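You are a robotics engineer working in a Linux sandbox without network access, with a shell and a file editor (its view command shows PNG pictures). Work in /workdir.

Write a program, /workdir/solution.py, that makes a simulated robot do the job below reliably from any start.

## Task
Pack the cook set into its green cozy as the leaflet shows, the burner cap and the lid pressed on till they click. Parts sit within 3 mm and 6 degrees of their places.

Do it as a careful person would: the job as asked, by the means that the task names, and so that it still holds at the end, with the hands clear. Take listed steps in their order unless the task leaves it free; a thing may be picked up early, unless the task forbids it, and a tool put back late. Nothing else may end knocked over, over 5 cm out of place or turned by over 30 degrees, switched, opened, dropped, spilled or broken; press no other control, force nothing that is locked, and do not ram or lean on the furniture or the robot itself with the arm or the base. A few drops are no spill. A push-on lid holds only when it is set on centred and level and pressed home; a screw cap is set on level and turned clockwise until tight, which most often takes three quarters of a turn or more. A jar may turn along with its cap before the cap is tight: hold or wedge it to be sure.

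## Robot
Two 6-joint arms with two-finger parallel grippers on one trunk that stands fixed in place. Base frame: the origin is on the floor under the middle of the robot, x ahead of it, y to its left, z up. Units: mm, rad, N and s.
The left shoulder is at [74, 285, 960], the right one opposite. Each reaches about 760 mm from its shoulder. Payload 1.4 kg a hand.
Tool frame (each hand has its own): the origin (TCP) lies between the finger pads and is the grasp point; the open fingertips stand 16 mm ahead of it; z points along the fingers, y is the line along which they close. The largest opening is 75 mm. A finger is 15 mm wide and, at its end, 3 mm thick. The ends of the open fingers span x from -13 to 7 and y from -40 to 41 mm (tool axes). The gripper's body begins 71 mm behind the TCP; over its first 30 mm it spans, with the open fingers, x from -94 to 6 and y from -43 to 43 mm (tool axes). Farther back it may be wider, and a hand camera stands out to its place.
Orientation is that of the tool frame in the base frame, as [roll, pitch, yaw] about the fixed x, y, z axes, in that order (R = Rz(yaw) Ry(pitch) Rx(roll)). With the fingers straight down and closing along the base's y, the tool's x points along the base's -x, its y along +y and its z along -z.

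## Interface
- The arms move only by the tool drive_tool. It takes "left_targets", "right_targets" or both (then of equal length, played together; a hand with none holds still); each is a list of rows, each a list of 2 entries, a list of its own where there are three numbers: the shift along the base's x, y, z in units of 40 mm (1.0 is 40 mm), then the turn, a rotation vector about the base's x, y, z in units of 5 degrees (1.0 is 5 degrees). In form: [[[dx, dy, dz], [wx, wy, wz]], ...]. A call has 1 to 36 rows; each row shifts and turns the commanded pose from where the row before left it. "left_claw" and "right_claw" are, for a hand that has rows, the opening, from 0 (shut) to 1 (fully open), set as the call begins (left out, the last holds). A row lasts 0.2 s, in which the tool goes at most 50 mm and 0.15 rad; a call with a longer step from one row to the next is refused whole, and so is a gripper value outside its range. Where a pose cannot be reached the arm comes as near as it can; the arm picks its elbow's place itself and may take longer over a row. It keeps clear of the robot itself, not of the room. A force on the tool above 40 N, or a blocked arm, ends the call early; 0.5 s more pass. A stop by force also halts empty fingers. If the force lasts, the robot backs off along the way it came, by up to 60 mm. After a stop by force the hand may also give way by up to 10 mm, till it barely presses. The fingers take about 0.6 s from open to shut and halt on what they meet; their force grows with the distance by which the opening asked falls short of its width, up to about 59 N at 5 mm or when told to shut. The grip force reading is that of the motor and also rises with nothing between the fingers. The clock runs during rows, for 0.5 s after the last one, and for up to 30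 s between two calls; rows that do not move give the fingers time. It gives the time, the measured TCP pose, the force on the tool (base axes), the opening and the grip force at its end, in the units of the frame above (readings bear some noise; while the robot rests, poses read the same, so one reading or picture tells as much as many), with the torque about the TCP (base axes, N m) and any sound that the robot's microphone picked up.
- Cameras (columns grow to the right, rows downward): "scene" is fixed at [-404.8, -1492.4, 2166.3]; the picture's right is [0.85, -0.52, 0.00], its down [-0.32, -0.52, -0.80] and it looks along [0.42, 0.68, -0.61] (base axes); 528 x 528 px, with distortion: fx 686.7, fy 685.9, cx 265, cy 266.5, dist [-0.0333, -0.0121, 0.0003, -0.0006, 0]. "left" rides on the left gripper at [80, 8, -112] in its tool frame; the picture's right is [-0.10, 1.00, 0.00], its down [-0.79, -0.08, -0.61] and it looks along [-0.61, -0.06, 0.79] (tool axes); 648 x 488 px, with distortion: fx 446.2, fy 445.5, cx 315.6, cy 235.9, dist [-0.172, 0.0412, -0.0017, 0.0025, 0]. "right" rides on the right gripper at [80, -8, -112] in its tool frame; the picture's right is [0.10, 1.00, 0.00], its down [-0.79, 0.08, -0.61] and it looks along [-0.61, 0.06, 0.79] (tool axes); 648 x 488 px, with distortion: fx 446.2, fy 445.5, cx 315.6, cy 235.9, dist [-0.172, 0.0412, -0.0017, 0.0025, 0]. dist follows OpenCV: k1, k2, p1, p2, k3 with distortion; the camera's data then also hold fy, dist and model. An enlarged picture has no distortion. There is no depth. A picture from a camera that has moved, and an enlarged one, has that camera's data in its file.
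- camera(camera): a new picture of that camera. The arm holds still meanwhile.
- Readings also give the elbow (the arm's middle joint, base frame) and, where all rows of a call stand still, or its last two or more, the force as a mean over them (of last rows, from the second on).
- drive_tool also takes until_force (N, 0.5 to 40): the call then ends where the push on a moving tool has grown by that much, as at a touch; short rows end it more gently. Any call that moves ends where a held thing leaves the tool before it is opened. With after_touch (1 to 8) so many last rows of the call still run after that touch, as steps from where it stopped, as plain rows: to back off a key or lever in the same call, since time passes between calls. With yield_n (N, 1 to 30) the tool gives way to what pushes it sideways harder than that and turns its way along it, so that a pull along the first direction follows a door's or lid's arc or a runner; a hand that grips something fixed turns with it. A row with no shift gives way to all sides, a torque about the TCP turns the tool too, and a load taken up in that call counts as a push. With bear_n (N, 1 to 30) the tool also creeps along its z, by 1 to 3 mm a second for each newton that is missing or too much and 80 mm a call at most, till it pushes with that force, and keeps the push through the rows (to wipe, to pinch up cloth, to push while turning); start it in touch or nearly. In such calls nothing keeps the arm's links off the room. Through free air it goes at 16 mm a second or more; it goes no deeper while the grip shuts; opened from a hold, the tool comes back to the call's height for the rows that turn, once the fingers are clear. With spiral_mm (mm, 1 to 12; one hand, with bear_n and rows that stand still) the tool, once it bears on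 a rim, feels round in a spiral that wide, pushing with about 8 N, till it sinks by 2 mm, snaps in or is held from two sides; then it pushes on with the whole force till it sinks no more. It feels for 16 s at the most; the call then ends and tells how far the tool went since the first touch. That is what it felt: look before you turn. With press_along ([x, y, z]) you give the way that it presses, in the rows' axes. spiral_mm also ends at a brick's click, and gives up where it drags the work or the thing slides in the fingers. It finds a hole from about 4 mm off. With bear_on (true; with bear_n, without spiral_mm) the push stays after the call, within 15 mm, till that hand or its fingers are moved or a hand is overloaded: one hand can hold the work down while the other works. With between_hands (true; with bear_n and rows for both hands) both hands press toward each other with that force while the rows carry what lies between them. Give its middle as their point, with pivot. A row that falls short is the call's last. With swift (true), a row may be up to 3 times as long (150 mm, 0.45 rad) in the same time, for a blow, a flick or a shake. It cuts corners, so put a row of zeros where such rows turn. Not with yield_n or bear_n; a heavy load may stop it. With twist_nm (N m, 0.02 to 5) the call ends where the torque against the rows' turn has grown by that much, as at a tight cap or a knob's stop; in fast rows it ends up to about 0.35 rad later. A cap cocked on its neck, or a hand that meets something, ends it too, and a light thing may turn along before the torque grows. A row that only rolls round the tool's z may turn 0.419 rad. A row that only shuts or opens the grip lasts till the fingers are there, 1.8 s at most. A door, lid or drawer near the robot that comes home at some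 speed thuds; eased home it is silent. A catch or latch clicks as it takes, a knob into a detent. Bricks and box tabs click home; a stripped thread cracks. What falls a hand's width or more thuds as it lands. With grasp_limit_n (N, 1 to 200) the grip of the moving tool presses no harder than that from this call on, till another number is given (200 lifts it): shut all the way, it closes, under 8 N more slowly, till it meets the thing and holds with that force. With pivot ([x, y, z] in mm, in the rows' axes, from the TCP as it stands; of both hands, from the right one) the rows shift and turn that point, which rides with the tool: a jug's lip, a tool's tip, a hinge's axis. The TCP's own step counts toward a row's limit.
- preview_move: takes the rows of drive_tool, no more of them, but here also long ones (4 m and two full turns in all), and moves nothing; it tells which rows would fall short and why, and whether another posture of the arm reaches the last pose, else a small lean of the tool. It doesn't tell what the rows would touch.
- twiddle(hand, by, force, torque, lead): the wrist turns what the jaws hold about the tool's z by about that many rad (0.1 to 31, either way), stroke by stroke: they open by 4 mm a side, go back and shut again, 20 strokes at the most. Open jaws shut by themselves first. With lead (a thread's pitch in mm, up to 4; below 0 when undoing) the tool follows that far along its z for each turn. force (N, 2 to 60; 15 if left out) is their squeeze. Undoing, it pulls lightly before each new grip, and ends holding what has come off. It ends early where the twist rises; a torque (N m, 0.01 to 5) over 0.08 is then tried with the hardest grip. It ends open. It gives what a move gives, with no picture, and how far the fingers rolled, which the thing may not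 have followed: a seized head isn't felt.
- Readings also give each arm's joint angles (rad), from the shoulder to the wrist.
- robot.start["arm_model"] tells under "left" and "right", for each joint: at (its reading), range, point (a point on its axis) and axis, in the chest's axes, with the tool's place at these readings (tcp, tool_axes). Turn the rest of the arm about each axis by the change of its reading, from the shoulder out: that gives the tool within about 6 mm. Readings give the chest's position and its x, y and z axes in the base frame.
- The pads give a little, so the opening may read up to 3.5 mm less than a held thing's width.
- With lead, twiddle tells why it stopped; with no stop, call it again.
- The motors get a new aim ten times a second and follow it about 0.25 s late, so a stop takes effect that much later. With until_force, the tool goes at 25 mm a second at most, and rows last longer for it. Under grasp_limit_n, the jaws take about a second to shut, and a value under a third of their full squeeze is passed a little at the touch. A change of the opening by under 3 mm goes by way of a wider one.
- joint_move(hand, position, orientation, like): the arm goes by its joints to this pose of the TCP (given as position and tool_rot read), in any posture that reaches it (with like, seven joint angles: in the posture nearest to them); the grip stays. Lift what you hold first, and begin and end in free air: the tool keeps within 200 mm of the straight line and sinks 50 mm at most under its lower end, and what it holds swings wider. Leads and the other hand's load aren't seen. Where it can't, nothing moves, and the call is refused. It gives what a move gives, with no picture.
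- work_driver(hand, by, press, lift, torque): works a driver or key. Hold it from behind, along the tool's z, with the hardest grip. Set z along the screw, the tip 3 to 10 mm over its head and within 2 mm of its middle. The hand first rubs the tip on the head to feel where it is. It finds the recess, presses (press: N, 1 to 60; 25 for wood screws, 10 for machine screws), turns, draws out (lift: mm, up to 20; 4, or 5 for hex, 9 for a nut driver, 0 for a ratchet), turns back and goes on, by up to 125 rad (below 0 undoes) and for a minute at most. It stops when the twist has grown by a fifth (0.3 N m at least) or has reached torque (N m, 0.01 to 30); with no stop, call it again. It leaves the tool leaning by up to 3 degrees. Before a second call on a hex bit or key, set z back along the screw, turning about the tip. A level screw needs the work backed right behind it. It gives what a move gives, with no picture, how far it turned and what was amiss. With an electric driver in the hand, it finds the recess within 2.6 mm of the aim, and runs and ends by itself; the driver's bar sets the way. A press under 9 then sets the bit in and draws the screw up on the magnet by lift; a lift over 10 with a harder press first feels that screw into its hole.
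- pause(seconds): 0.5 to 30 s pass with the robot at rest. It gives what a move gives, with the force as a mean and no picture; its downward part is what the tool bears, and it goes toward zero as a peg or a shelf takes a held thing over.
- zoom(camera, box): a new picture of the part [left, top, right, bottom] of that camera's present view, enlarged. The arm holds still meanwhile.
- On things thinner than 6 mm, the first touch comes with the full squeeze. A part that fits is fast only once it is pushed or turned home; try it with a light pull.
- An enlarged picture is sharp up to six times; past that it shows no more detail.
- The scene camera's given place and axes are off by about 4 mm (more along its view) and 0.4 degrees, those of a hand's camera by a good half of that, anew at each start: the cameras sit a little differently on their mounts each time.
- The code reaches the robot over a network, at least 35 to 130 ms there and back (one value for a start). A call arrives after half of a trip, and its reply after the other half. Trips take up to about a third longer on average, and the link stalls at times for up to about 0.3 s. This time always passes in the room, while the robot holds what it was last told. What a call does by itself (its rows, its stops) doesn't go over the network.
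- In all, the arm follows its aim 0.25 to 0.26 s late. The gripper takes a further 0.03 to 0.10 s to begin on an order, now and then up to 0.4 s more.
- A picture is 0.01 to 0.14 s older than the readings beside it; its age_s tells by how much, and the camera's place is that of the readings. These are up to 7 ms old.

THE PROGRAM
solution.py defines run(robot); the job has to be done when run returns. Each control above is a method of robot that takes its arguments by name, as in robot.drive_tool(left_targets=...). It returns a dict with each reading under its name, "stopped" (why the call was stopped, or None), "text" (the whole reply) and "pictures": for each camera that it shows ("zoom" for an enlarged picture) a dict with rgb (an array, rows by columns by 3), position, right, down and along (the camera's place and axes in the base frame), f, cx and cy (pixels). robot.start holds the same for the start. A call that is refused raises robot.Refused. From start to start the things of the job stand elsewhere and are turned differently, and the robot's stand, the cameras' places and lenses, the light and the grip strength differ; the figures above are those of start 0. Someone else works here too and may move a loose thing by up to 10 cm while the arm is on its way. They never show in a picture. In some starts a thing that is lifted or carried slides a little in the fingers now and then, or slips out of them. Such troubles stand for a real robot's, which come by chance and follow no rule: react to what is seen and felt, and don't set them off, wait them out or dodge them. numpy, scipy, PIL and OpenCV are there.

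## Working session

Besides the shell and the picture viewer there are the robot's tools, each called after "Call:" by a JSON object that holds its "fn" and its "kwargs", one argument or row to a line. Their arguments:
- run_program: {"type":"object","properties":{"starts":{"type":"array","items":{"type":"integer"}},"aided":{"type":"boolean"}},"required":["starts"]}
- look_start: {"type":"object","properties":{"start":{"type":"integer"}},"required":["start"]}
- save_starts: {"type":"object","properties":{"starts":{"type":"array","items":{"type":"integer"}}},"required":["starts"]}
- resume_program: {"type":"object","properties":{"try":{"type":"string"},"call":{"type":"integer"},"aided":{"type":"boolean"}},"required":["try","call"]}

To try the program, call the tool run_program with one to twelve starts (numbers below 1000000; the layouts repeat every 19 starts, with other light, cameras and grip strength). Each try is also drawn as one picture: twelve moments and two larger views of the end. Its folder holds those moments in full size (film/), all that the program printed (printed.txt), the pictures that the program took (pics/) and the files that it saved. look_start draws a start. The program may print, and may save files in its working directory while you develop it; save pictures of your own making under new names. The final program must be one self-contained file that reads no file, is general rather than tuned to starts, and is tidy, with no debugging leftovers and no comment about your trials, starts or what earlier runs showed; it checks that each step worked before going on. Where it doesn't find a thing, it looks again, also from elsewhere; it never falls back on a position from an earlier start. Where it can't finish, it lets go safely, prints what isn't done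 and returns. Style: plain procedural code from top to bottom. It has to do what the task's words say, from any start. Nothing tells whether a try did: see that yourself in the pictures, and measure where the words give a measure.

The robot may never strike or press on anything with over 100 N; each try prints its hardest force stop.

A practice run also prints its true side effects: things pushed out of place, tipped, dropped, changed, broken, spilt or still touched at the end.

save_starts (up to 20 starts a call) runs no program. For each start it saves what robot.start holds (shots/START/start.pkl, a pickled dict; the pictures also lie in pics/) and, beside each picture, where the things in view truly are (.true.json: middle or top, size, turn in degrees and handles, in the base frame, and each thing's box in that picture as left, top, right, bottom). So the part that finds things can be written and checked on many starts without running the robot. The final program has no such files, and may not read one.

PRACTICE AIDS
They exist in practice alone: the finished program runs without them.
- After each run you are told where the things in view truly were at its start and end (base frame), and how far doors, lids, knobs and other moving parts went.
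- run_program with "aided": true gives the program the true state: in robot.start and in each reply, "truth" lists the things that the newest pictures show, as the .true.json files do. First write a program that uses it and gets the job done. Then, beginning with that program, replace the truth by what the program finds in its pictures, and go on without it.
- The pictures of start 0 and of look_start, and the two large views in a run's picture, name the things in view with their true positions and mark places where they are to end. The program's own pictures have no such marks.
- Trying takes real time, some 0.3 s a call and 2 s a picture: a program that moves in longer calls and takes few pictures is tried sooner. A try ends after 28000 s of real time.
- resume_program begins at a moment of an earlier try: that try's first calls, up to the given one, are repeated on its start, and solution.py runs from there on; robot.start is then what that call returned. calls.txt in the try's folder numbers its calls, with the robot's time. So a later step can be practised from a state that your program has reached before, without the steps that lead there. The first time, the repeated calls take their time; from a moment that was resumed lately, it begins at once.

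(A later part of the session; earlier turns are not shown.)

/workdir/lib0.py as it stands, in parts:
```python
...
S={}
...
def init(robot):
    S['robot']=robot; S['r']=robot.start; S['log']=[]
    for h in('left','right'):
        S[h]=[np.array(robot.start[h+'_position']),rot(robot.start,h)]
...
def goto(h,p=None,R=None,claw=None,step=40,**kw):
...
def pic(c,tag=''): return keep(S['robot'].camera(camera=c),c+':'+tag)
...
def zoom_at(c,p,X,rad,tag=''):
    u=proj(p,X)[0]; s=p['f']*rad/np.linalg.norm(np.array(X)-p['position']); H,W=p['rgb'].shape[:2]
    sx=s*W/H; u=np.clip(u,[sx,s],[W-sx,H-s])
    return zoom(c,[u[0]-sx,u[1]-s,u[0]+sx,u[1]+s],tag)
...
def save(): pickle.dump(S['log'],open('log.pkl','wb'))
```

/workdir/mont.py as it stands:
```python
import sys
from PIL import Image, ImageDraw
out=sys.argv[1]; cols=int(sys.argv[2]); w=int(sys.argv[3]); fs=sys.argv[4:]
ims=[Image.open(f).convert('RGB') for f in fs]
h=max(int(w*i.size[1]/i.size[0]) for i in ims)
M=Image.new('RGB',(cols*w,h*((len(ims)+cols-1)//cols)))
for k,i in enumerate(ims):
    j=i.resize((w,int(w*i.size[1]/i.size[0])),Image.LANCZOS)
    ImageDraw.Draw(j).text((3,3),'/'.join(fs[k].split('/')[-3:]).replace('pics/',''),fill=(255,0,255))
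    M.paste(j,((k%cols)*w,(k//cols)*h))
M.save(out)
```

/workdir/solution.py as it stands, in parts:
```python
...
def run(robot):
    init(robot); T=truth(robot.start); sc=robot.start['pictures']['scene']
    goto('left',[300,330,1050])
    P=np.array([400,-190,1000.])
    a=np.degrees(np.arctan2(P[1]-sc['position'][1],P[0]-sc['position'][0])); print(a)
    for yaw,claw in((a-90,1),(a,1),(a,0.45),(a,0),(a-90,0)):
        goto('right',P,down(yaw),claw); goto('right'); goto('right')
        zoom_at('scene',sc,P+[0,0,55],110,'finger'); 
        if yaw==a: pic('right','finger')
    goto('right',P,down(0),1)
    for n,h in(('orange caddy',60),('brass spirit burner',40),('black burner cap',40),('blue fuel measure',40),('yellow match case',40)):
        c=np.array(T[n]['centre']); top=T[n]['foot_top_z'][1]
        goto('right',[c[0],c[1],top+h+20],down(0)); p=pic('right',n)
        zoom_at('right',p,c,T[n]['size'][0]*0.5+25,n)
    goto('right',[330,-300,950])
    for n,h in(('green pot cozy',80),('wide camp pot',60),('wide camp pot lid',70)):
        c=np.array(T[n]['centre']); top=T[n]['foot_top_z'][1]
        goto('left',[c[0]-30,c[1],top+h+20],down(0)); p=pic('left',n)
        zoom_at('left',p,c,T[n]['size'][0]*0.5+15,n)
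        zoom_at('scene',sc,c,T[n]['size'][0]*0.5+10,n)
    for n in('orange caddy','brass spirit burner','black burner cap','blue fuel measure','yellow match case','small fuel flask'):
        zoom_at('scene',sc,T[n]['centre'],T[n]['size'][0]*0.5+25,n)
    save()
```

View /workdir/m.png

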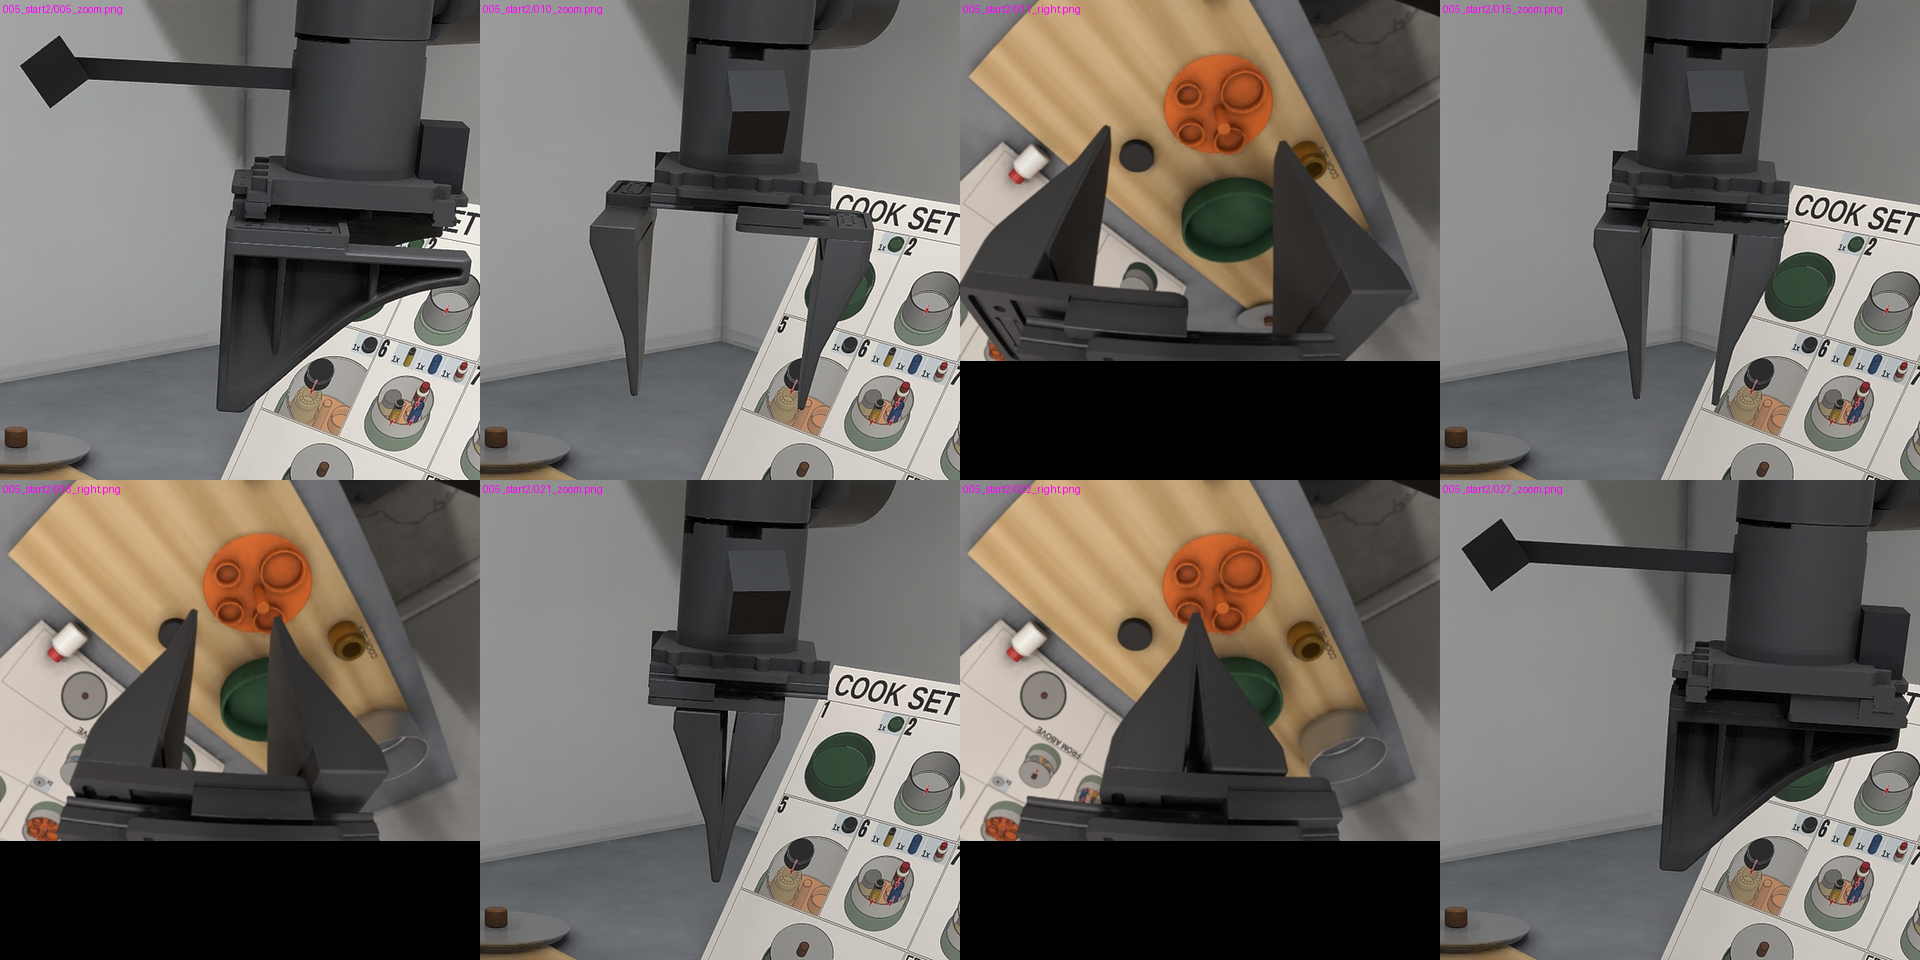

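```bash
cd /workdir; head -5 runs/005*/printed.txt; sed -n 25,45p runs/005*/calls.txt; python3 -c "
import pickle,numpy as np
L=pickle.load(open('runs/005_start2/log.pkl','rb'))
for l in L:
    if 'zoom' in l['tag']: continue
    h=l['tag'].split(':')[0]; r=l['r']
    print(l['tag'],r[h+'_position'],r[h+'_joint angles'],[ (k,v) for k,v in r.items() if not k.startswith(('left_','right_','chest','truth'))])
"; python3 mont.py m.png 4 480 $(ls runs/005*/pics/*.png | sed -n 12,23p)
```

```text
1.4 left cmd [ 300.  330. 1050.] err [-15.  -87.6 -17.3] [ 0.3 -0.5  0.1] F [3.3, -1.4, 1.1] w 75.2 None
51.945934400868886
3.1 right cmd [ 400. -190. 1000.] err [-0.2  2.3  0. ] [-0.1 -0.2  0.5] F [6.0, 0.5, 2.9] w 74.9 None
3.9 right cmd [ 400. -190. 1000.] err [ 0.1  1.5 -0.1] [-0.2 -0.2  0.4] F [-0.9, -0.6, -0.3] w 74.9 None
4.7 right cmd [ 400. -190. 1000.] err [ 0.1  1.5 -0.1] [-0.2 -0.2  0.4] F [-1.6, 0.1, -0.3] w 74.9 None
25 21.5 s drive_tool
26 22.9 s drive_tool
27 23.0 s camera
28 23.1 s zoom
29 24.5 s drive_tool
30 24.6 s camera
31 24.7 s zoom
32 26.1 s drive_tool
33 26.2 s camera
34 26.3 s zoom
35 28.2 s drive_tool
36 28.3 s camera
37 28.4 s zoom
38 29.4 s drive_tool
39 29.5 s camera
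40 29.6 s zoom
41 30.8 s drive_tool
42 33.2 s drive_tool
43 33.2 s camera
44 33.3 s zoom
45 33.4 s zoom
right:finger [400.5, -190.9, 998.3] [0.372, 0.511, 0.0, 1.11, 1.529, 1.571, -0.524] [('stopped', None), ('t', 9.4), ("right joints allow a turn about the tool's z of", [2.618, -1.571])]
right:finger [400.1, -190.2, 998.3] [0.374, 0.506, 0.0, 1.115, 1.524, 1.569, -0.527] [('stopped', None), ('t', 12.2), ("right joints allow a turn about the tool's z of", [2.618, -1.571])]
right:finger [399.9, -190.7, 998.3] [0.374, 0.506, 0.0, 1.115, 1.525, 1.569, -0.532] [('stopped', None), ('t', 14.9), ("right joints allow a turn about the tool's z of", [2.618, -1.571])]
right:orange caddy [419.5, -86.4, 882.1] [0.487, 0.782, 0.0, 1.129, 1.232, 1.567, 0.487] [('stopped', None), ('t', 22.9), ("right joints allow a turn about the tool's z of", [1.571, -2.618])]
right:brass spirit burner [364.4, 43.6, 848.8] [0.778, 0.96, 0.0, 0.939, 1.234, 1.567, 0.777] [('stopped', None), ('t', 24.5), ("right joints allow a turn about the tool's z of", [1.222, -2.967])]
right:black burner cap [471.3, -41.4, 829.8] [0.517, 1.318, 0.0, 0.316, 1.508, 1.569, 0.518] [('stopped', None), ('t', 26.1), ('right hand out of reach, approached as far as the arm can', 'row 4 (row 4: joint 4 at its end (1 is at the shoulder); short by 12.0 mm and 0.0 rad)'), ("right joints allow a turn about the tool's z of", [1.571, 0.0])]
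right:blue fuel measure [278.7, -170.4, 859.7] [0.457, 0.195, 0.0, 2.107, 0.843, 1.569, 0.459] [('stopped', None), ('t', 28.2), ("right joints allow a turn about the tool's z of", [1.571, -2.618])]
right:yellow match case [292.9, -219.4, 867.0] [0.284, 0.159, 0.0, 2.117, 0.862, 1.571, 0.283] [('stopped', None), ('t', 29.4), ("right joints allow a turn about the tool's z of", [1.745, -2.443])]
left:green pot cozy [458.0, 4.1, 891.4] [0.59, 1.094, 0.0, 0.504, 1.417, 1.571, 0.588] [('stopped', None), ('t', 33.2), ('left hand out of reach, approached as far as the arm can', 'row 9 (row 9: joint 4 at its end (1 is at the shoulder); short by 35.0 mm and 0.0 rad)'), ("left joints allow a turn about the tool's z of", [0.0, -1.396])]
left:wide camp pot [334.7, 234.7, 895.7] [0.204, 0.241, 0.0, 1.892, 0.995, 1.574, 0.204] [('stopped', None), ('t', 35.6), ("left joints allow a turn about the tool's z of", [2.269, -1.92])]
left:wide camp pot lid [562.1, 353.3, 877.1] [-0.094, 1.169, 0.0, 0.41, 1.398, 1.578, -0.098] [('stopped', None), ('t', 38.0), ('left hand out of reach, approached as far as the arm can', 'row 7 (row 7: joint 4 at its end (1 is at the shoulder); short by 17.0 mm and 0.0 rad)'), ("left joints allow a turn about the tool's z of", [1.92, -2.094])]
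```

View /workdir/m.png

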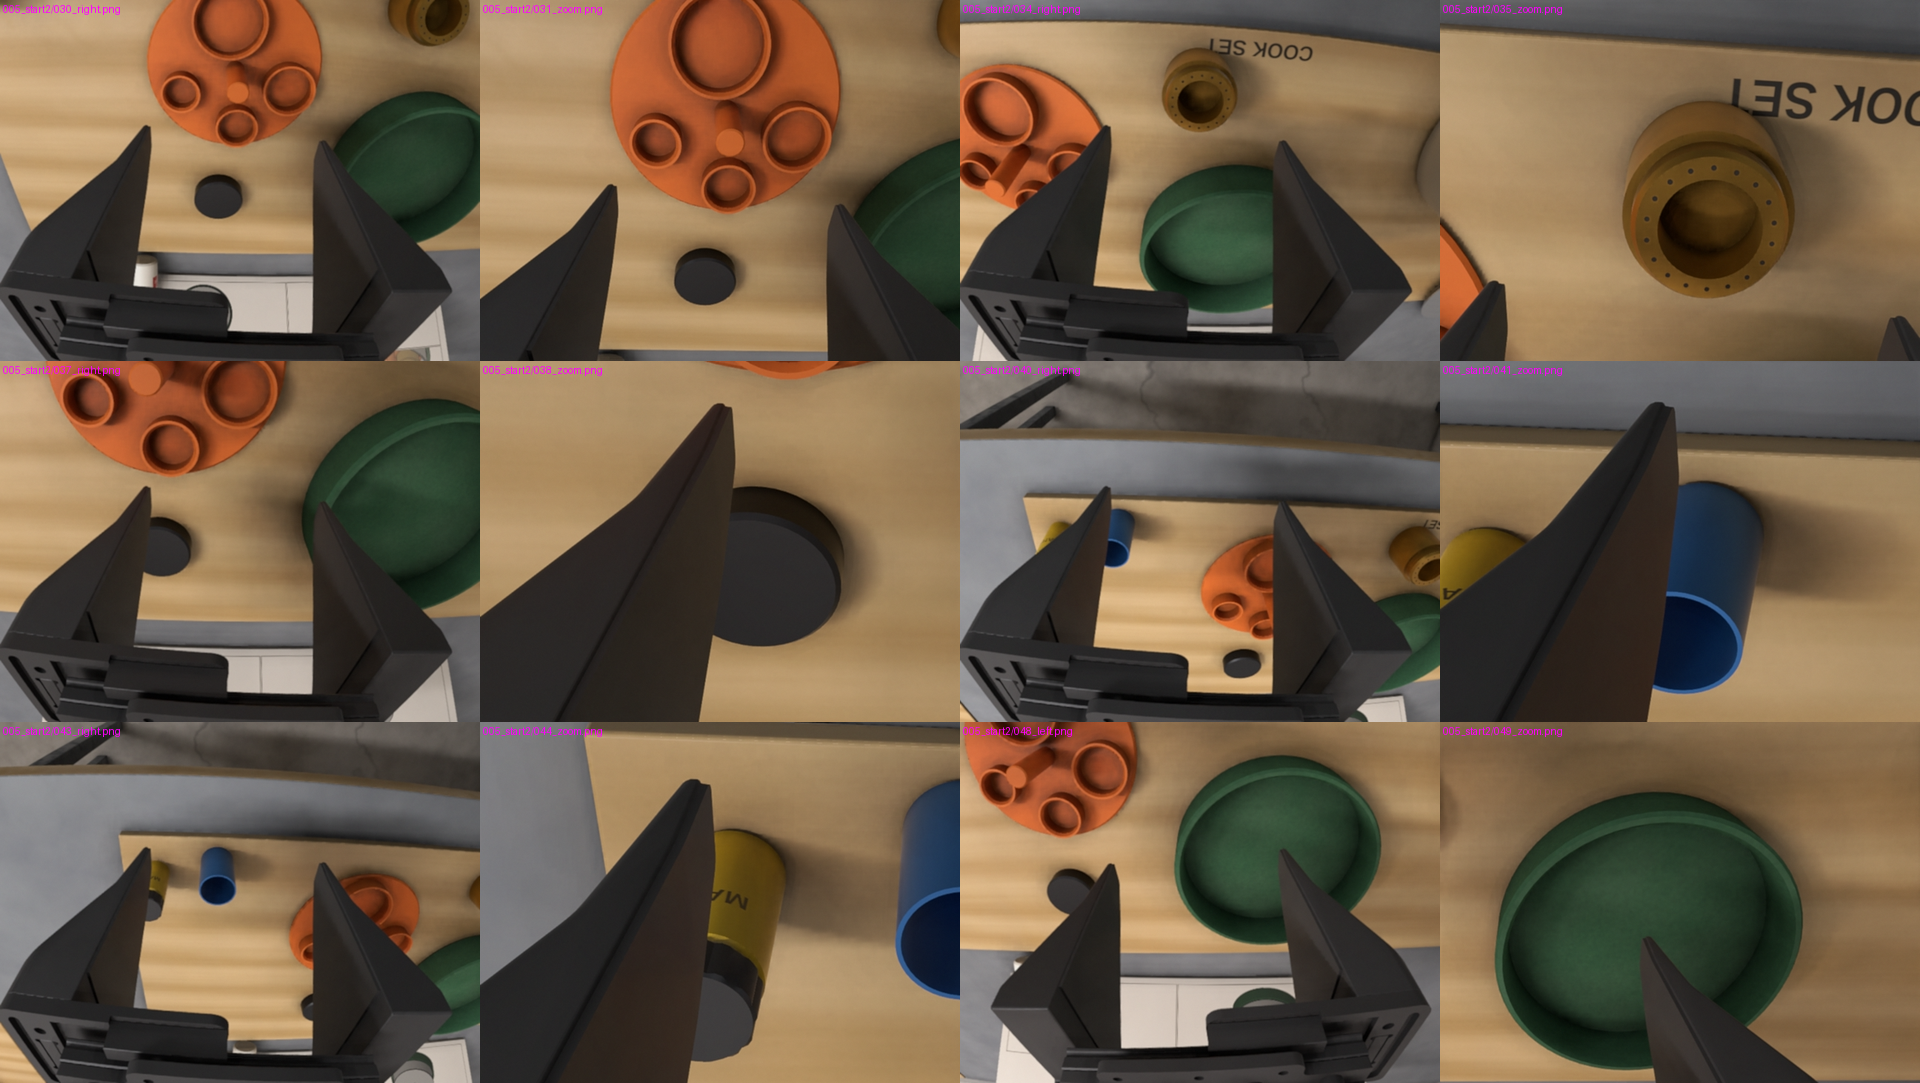

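```bash
cd /workdir; python3 mont.py m.png 4 480 $(ls runs/005*/pics/*.png | sed -n 24,36p | grep -v 057_left)
```

```text
(no output)
```

View /workdir/m.png

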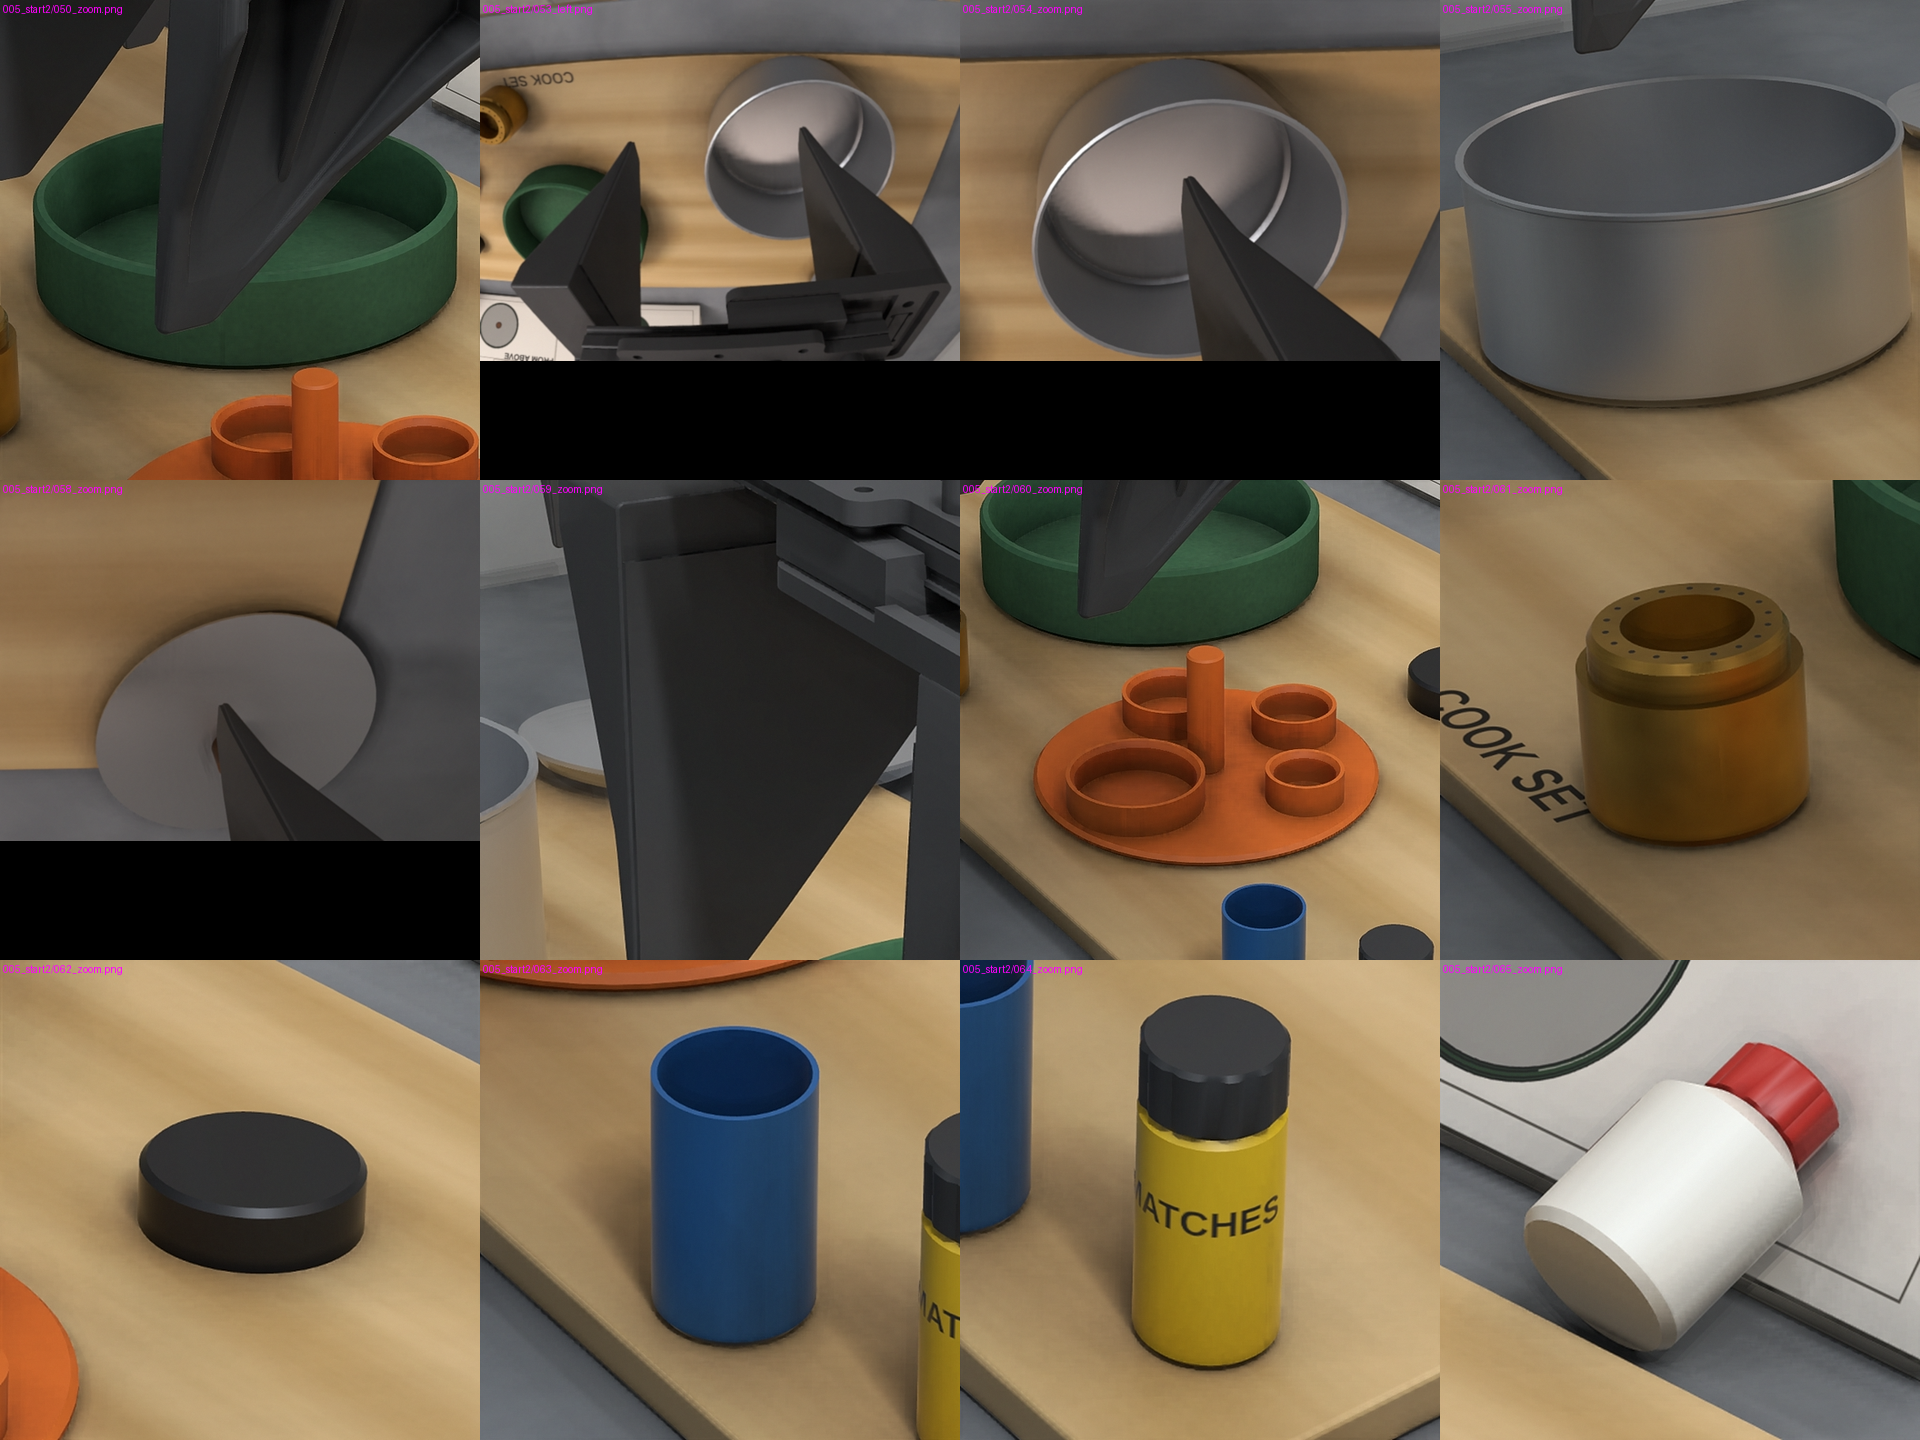

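```bash
mkdir -p /workdir/dev; cd /workdir/dev; cat > v0.py <<'E'
import numpy as np, cv2, pickle
from scipy.spatial.transform import Rotation as Ro
def unit(v): return v/np.linalg.norm(v,axis=-1,keepdims=True)
def T_(R=np.eye(3),p=(0,0,0)):
    T=np.eye(4); T[:3,:3]=R; T[:3,3]=p; return T
def inv(T): return T_(T[:3,:3].T,-T[:3,:3].T@T[:3,3])
def app(T,X): return X@T[:3,:3].T+T[:3,3]
def rv(w): return Ro.from_rotvec(w).as_matrix()
def campose(p):
    U,_,V=np.linalg.svd(np.c_[p['right'],p['down'],p['along']]); return T_(U@V,p['position'])
def project(p,X):
    x,y=X[...,0]/X[...,2],X[...,1]/X[...,2]
    if 'dist' in p:
        k1,k2,p1,p2,k3=p['dist']; r2=x*x+y*y; g=1+k1*r2+k2*r2*r2
        x,y=x*g+2*p1*x*y+p2*(r2+2*x*x),y*g+p1*(r2+2*y*y)+2*p2*x*y
    return np.stack([p['cx']+p['f']*x,p['cy']+p.get('fy',p['f'])*y],-1)
def rays(p,uv):
    K=np.array([[p['f'],0,p['cx']],[0,p.get('fy',p['f']),p['cy']],[0,0,1]])
    q=cv2.undistortPointsIter(np.array(uv,float).reshape(-1,1,2),K,np.array(p.get('dist',np.zeros(5))),None,None,(3,20,1e-4)).reshape(-1,2)
    return unit(np.c_[q,np.ones(len(q))])
def hidden(model,X,eye):
    out=np.zeros(len(X),bool); D=unit(eye-X)
    for (cx,cy),prof in model:
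        P=X-[cx,cy,0]
        for (r0,z0),(r1,z1) in zip(prof[:-1],prof[1:]):
            if abs(z1-z0)<1e-6:
                t=(z0-P[:,2])/D[:,2]; r=np.hypot(P[:,0]+t*D[:,0],P[:,1]+t*D[:,1])
                out|=(t>0.7)&(r>min(r0,r1))&(r<max(r0,r1)); continue
            k=(r1-r0)/(z1-z0); q=r0+k*(P[:,2]-z0)
            a=D[:,0]**2+D[:,1]**2-(k*D[:,2])**2; b=P[:,0]*D[:,0]+P[:,1]*D[:,1]-q*k*D[:,2]; c=P[:,0]**2+P[:,1]**2-q*q
            s=b*b-a*c; ok=s>1e-4; s=np.sqrt(np.abs(s))
            for t in((-b+s)/a,(-b-s)/a):
                z=P[:,2]+t*D[:,2]; out|=ok&(t>0.7)&(z>min(z0,z1))&(z<max(z0,z1))
    return out
def edges(model,eye,step=2.0):
    X,Tn,ids=[],[],[]
    for li,((cx,cy),prof) in enumerate(model):
        for i,(r,z) in enumerate(prof):
            if r>0:
                a=np.linspace(0,2*np.pi,int(max(16,2*np.pi*r/step)),endpoint=False)
                X.append(np.c_[cx+r*np.cos(a),cy+r*np.sin(a),0*a+z]); Tn.append(np.c_[-np.sin(a),np.cos(a),0*a]); ids.append(np.c_[0*a+li,0*a+i,0*a,a])
        rho,phi=np.hypot(eye[0]-cx,eye[1]-cy),np.arctan2(eye[1]-cy,eye[0]-cx)
        for i,((r0,z0),(r1,z1)) in enumerate(zip(prof[:-1],prof[1:])):
            if z1-z0>2:
                c=(r0+(r1-r0)/(z1-z0)*(eye[2]-z0))/rho
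                if abs(c)<1:
                    for a in(phi+np.arccos(c),phi-np.arccos(c)):
                        n=int(max(2,(z1-z0)/step)); s=(np.arange(n)+.5)/n; r=r0+(r1-r0)*s
                        X.append(np.c_[cx+r*np.cos(a),cy+r*np.sin(a),z0+(z1-z0)*s]); Tn.append(np.tile(unit(np.array([(r1-r0)*np.cos(a),(r1-r0)*np.sin(a),z1-z0])),(n,1))); ids.append(np.c_[0*s+li,0*s+i,s,0*s+a])
    X,Tn,ids=np.vstack(X),np.vstack(Tn),np.vstack(ids); v=~hidden(model,X,eye)
    return X[v],Tn[v],ids[v]
def logimg(p,s=0.8): return cv2.GaussianBlur(np.log(p['rgb'].astype(np.float32)+20),(0,0),s)
def search(img,uv,n,L):
    s=np.arange(-L-1,L+1.01,0.5); q=(uv[:,None]+n[:,None]*s[None,:,None]).astype(np.float32)
    v=cv2.remap(img,q[...,0],q[...,1],cv2.INTER_LINEAR,borderMode=cv2.BORDER_REPLICATE)
    g=np.linalg.norm(v[:,2:]-v[:,:-2],axis=2); s=s[1:-1]
    a,b,c=g[:,:-2],g[:,1:-1],g[:,2:]; pk=(b>=a)&(b>c)
    pos=s[1:-1]+0.25*(a-c)/np.minimum(a-2*b+c,-1e-9)
    return np.where(pk,pos,0),np.where(pk,b,0)
def match(img,p,Xc,Tc,sig):
    uv=project(p,Xc); t=unit(project(p,Xc+0.1*Tc)-uv); n=np.c_[-t[:,1],t[:,0]]
    pos,g=search(img,uv,n,int(3*sig+1)); w=np.minimum(g,0.08)**2*np.exp(-0.5*(pos/sig)**2)
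    H,W=img.shape[:2]; w*=((uv[:,0]>3)&(uv[:,0]<W-4)&(uv[:,1]>3)&(uv[:,1]<H-4))[:,None]
    sw=w.sum(1); return uv,n,(w*pos).sum(1)/(sw+1e-12),sw/(sw+0.02**2)
def fit(p,model,T,sigs=(6,4,3,2,1.5,1,1),mask=None):
    img=logimg(p)
    for sig in sigs:
        X,Tn,_=edges(model,inv(T)[:3,3],step=max(.7,4*T[2,3]/p['f']))
        for it in range(4):
            Xc=app(T,X); uv,n,d,w=match(img,p,Xc,Tn@T[:3,:3].T,sig)
            if mask is not None: w=w*mask(uv)
            c=Xc.mean(0); J=np.zeros((len(X),6))
            for k in range(3):
                e=np.eye(3)[k]; J[:,k]=((project(p,Xc+0.01*e)-uv)*n).sum(1)/0.01; J[:,3+k]=((project(p,Xc+1e-4*np.cross(e,Xc-c))-uv)*n).sum(1)/1e-4
            x=np.linalg.solve(J.T@(J*w[:,None])+np.diag([1,1,1,400,400,400])*0.5*sig**2,J.T@(w*d))
            T=T_(rv(x[3:]),c+x[:3]-rv(x[3:])@c)@T
    return T,w.mean()
def draw(p,model,T,k=2,im=None):
    X,_,_=edges(model,inv(T)[:3,3],step=max(.5,5*T[2,3]/p['f'])); uv=project(p,app(T,X))
    if im is None: im=cv2.resize(p['rgb'][...,::-1],None,fx=k,fy=k,interpolation=cv2.INTER_CUBIC)
    for u in uv: cv2.circle(im,tuple(int(x) for x in((u+.5)*k*4-2)),3,(255,255,0),-1,cv2.LINE_AA,2)
    return im
def well(x,y,ro,ri,h=15,c=1): return ((x,y),[(ro,3),(ro,h),(ri+c,h),(ri,h-c),(ri,3)])
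M={'burner':[((0,0),[(0,0),(21,0),(22,1),(22,30),(19.8,30),(19.8,37),(18.8,38),(13,38),(13,6),(0,6)])],
'cap':[((0,0),[(22.5,0),(22.5,12.5),(21.3,13.5),(0,13.5)])],
'measure':[((0,0),[(0,0),(12,0),(13,1),(13,42),(12,42),(12,1.5),(0,1.5)])],
'match':[((0,0),[(0,0),(10,0),(11,1),(11,40),(11,42),(11,50),(10,51),(0,51)])],
'flask':[((0,0),[(0,0),(14.5,0),(16,1.5),(16,35),(12,39),(9,41),(11,41),(11,50),(10,51),(0,51)])],
'cozy':[((0,0),[(0,0),(76,0),(77,1),(77,35),(76,36),(73,36),(71,34),(71,3),(0,3)])],
'pot':[((0,0),[(0,0),(67,0),(69,2),(69,64),(70,65.9),(67.5,66),(67.5,1.5),(0,1.5)])],
'lid':[((0,0),[(0,0),(67,0),(67,8),(71.5,8),(71.5,10),(9,10),(9,25),(0,25)])],
'caddy':[((0,0),[(0,0),(65.5,0),(65.5,2),(64.5,3),(7,3),(7,51),(6,52),(0,52)])]}
NAME=dict(burner='brass spirit burner',cap='black burner cap',measure='blue fuel measure',match='yellow match case',flask='small fuel flask',cozy='green pot cozy',pot='wide camp pot',lid='wide camp pot lid',caddy='orange caddy')
E
cat > g1.py <<'E'
from v0 import *
L=pickle.load(open('../runs/005_start2/log.pkl','rb'))
tr={t['name']:t for l in L for t in l['truth']}
# top view of the caddy at the height of the well rims
l=[l for l in L if l['tag']=='scene:zoom:orange caddy'][0]; p=l['pic']; t=tr['orange caddy']
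T=inv(campose(p))@T_(rv([0,0,np.radians(t['yaw'])]),t['centre'][:2]+[749])
T,s=fit(p,M['caddy'],T,(10,8,6,4,3,2,1.5,1,1)); print(s,campose(p)@T)
ims=[draw(p,M['caddy'],T)]
def rect(p,T,z):
    g=np.linspace(-70,70,1051); X=np.stack(list(np.meshgrid(g,-g))+[np.full((1051,1051),z)],-1); uv=project(p,app(T,X)).astype(np.float32)
    im=cv2.remap(p['rgb'][...,::-1].copy(),uv[...,0],uv[...,1],cv2.INTER_CUBIC)
    for k in range(0,1051,75): im[k,::4]=255; im[::4,k]=255
    return cv2.resize(im,(1056,1056))
ims.append(rect(p,T,15))
cv2.imwrite('m.png',np.hstack(ims))
E
python3 g1.py
```

```text
0.8312544512755091 [[ 9.90182400e-01 -1.39328757e-01 -1.12388878e-02  4.22877093e+02]
 [ 1.39231554e-01  9.90218813e-01 -9.01536004e-03 -8.56074762e+01]
 [ 1.23850570e-02  7.36204303e-03  9.99896200e-01  7.51512718e+02]
 [ 0.00000000e+00  0.00000000e+00  0.00000000e+00  1.00000000e+00]]
```

View /workdir/dev/m.png

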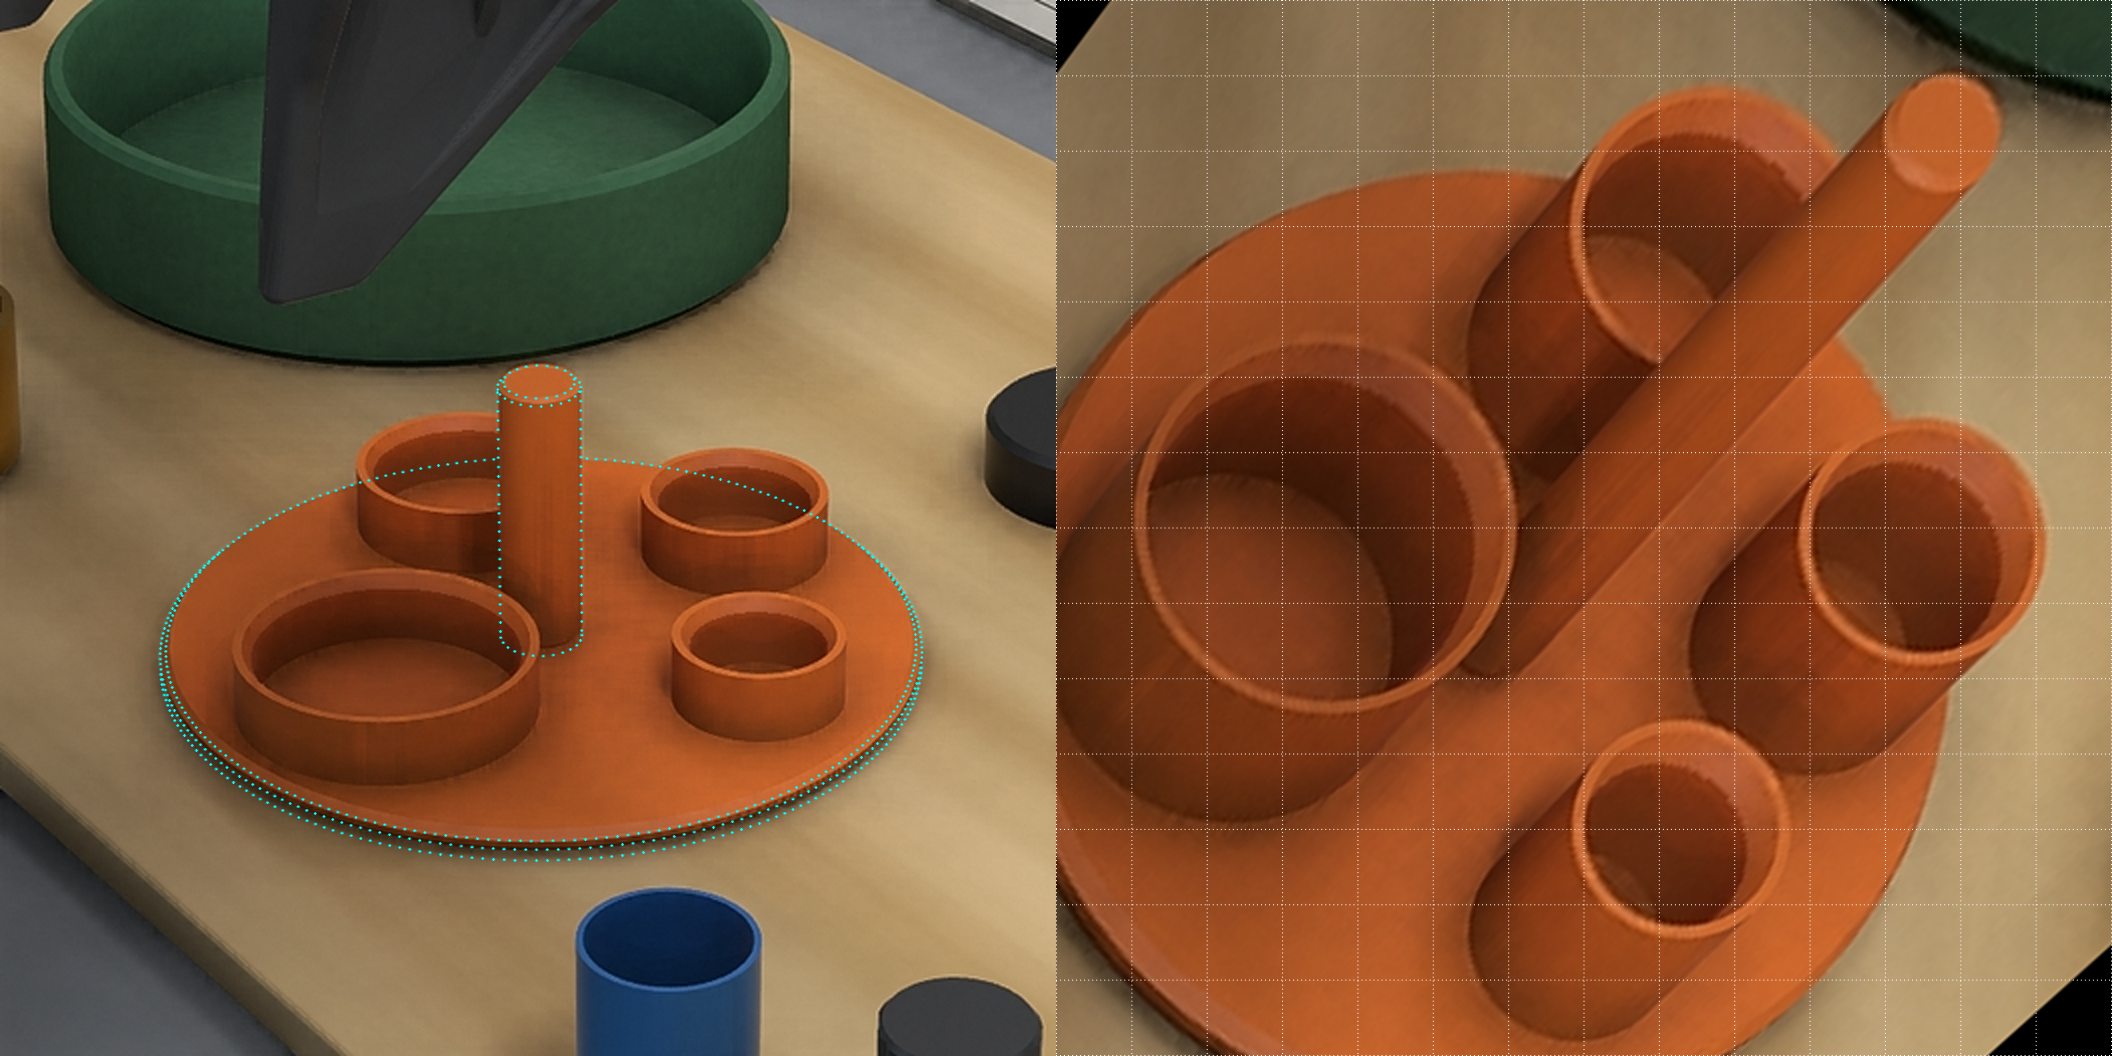

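```bash
cd /workdir/dev; cat > k0.py <<'E'
from v0 import *
SIDE={'right':1,'left':-1}
LO=np.array([-2.583,-1.536,0.035,-1.536,0.035,-2.059]); HI=np.array([3.019,2.059,3.054,1.536,3.107,2.059])
UP,FORE,BEND,WR,TOOL=264.0,252.24,0.2402,74.0,np.array([44.0,0,166.4])
def Rx(a): return rv([a,0,0])
def Ry(a): return rv([0,a,0])
def Rz(a): return rv([0,0,a])
def fk(h,q,frames=False):
    s=SIDE[h]; F=[]
    T=T_(Rz(s*q[0]),[60,-300*s,960]); F.append(T)
    T=T@T_(Ry(q[1]),[20,0,0]); F.append(T)
    T=T@T_(Ry(q[2]-BEND),[0,0,UP]); F.append(T)
    T=T@T_(Ry(q[3]+BEND),[0,0,FORE]); F.append(T)
    T=T@T_(Rx(s*(q[4]-np.pi/2)),[0,0,WR]); F.append(T)
    T=T@T_(Rz(s*q[5])); F.append(T)
    T=T@T_(p=TOOL)
    return (T,F) if frames else T
def ik(h,T):
    s=SIDE[h]; W=T[:3,3]-T[:3,:3]@TOOL-[60,-300*s,960]; a=np.arctan2(W[1],W[0]); R=Rz(-a)@T[:3,:3]
    p=np.arctan2(R[0,2],R[2,2])%(2*np.pi); b=-np.arcsin(R[1,2]); r=np.arctan2(R[1,0],R[1,1])
    x,z=np.hypot(W[0],W[1])-20-WR*np.sin(p),W[2]-WR*np.cos(p); d=np.hypot(x,z)
    c=(d*d-UP**2-FORE**2)/(2*UP*FORE); e=np.arccos(np.clip(c,-1,1))
    q2=np.arctan2(x,z)-np.arctan2(FORE*np.sin(e),UP+FORE*np.cos(e))
    return np.array([s*a,q2,e+BEND,p-q2-e-BEND,np.pi/2+s*b,s*r]),UP+FORE-d
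def ok(h,T,m=0.06):
    q,d=ik(h,T); return d>6 and (q>LO+m).all() and (q<HI-m).all()
def q6(r,h): return np.delete(r[h+'_joint angles'],2)
def readT(r,h): return T_(Ro.from_euler('xyz',r[h+'_tool_rot']).as_matrix(),r[h+'_position'])
def down(yaw,pitch=0): return Rz(np.radians(yaw))@Ry(np.pi-np.radians(pitch))
if __name__=='__main__':
    for l in pickle.load(open('../runs/005_start2/log.pkl','rb')):
        if 'zoom' in l['tag']: continue
        for h in SIDE:
            q=q6(l['r'],h); T=readT(l['r'],h); print(h,(fk(h,q)-T)[:3,3].round(1),(ik(h,T)[0]-q).round(3),round(ik(h,T)[1]))
        print((inv(readT(l['r'],l['tag'].split(':')[0]))@campose(l['pic']))[:3].round(3).tolist())
E
python3 k0.py | tail -12
cd ..; cat > solution.py <<'E'
import sys; sys.path[:0]=['/workdir','/workdir/dev']
import lib0; from lib0 import init,goto,pic,zoom_at,truth,save,S
from k0 import *
def path_ok(h,T):
    p0,R0=S[h]; w=Ro.from_matrix(T[:3,:3]@R0.T).as_rotvec()
    return all(ok(h,T_(rv(w*s)@R0,p0+(T[:3,3]-p0)*s),0.03) for s in np.linspace(0.1,1,10))
def run(robot):
    init(robot); tr={t['name']:t for c in('scene','left','right') for t in robot.start['truth']}
    rng=np.random.default_rng(int(robot.start['left_position'][0]*10))
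    for h,o,names in(('right','left',['cozy','caddy','caddy','burner','cap','flask','measure','match','cozy','caddy','burner','cap','flask','measure','match','cozy','caddy','cozy']),('left','right',['cozy','pot','lid','pot','cozy','lid','pot','cozy','lid','cozy','pot','cozy'])):
        goto(o,[250,-SIDE[o]*420,960],down(-SIDE[o]*30))
        for n in names:
            if NAME[n] not in tr: continue
            t=tr[NAME[n]]; c=np.array(t['centre']); big=t['size'][0]>100
            for k in range(3000):
                R=down(rng.uniform(-110,110),rng.uniform(-15,35))
                T=T_(R,c-R@[-rng.uniform(20,70)*big-rng.uniform(0,30),0,rng.uniform(70,140) if big else rng.uniform(50,110)])
                cam=app(T,np.array([80,0,-112.])); web=app(T,np.array([-94,0,-60.]))
                if T[2,3]>850 and cam[2]>860 and web[2]>850 and max(T[0,3],cam[0],web[0])<tr[NAME['cozy']]['centre'][0]+140 and min(T[0,3],cam[0])>190 and path_ok(h,T): break
            else: continue
            goto(h,T[:3,3],R); p=pic(h,n); zoom_at(h,p,c,t['size'][0]*0.5+25,n)
    save()
E
```

```text
right [-0.3  0.1  0. ] [-0.     0.002 -0.002  0.001  0.001  0.002] 211
left [-0.   0.1  0.2] [-0.     0.001  0.     0.    -0.001  0.   ] 113
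[[0.098, -0.787, -0.609, 80.162], [0.995, 0.077, 0.061, -7.114], [-0.002, -0.612, 0.791, -111.437]]
right [-0.1 -0.1 -0.2] [-0.001  0.    -0.001  0.001 -0.001  0.001] 186
left [-0.1  0.2 -0. ] [ 0.     0.003 -0.006  0.003  0.001  0.   ] 4
[[-0.097, -0.784, -0.613, 78.635], [0.995, -0.075, -0.061, 6.23], [0.002, -0.616, 0.788, -111.142]]
right [-0.1 -0.1 -0.3] [-0.001  0.    -0.001  0.001 -0.001  0.001] 186
left [ 0.2 -0.1 -0.1] [ 0.     0.001 -0.001  0.003  0.001 -0.   ] 166
[[-0.097, -0.785, -0.612, 78.466], [0.995, -0.077, -0.059, 6.646], [-0.001, -0.615, 0.789, -111.839]]
right [ 0.  -0.4 -0.3] [ 0.001 -0.    -0.001  0.001 -0.001  0.001] 186
left [-0.2 -0.5 -0.2] [-0.001  0.001 -0.002  0.     0.001  0.001] 2
[[-0.096, -0.783, -0.615, 79.024], [0.995, -0.077, -0.058, 7.217], [-0.002, -0.618, 0.786, -112.267]]
```

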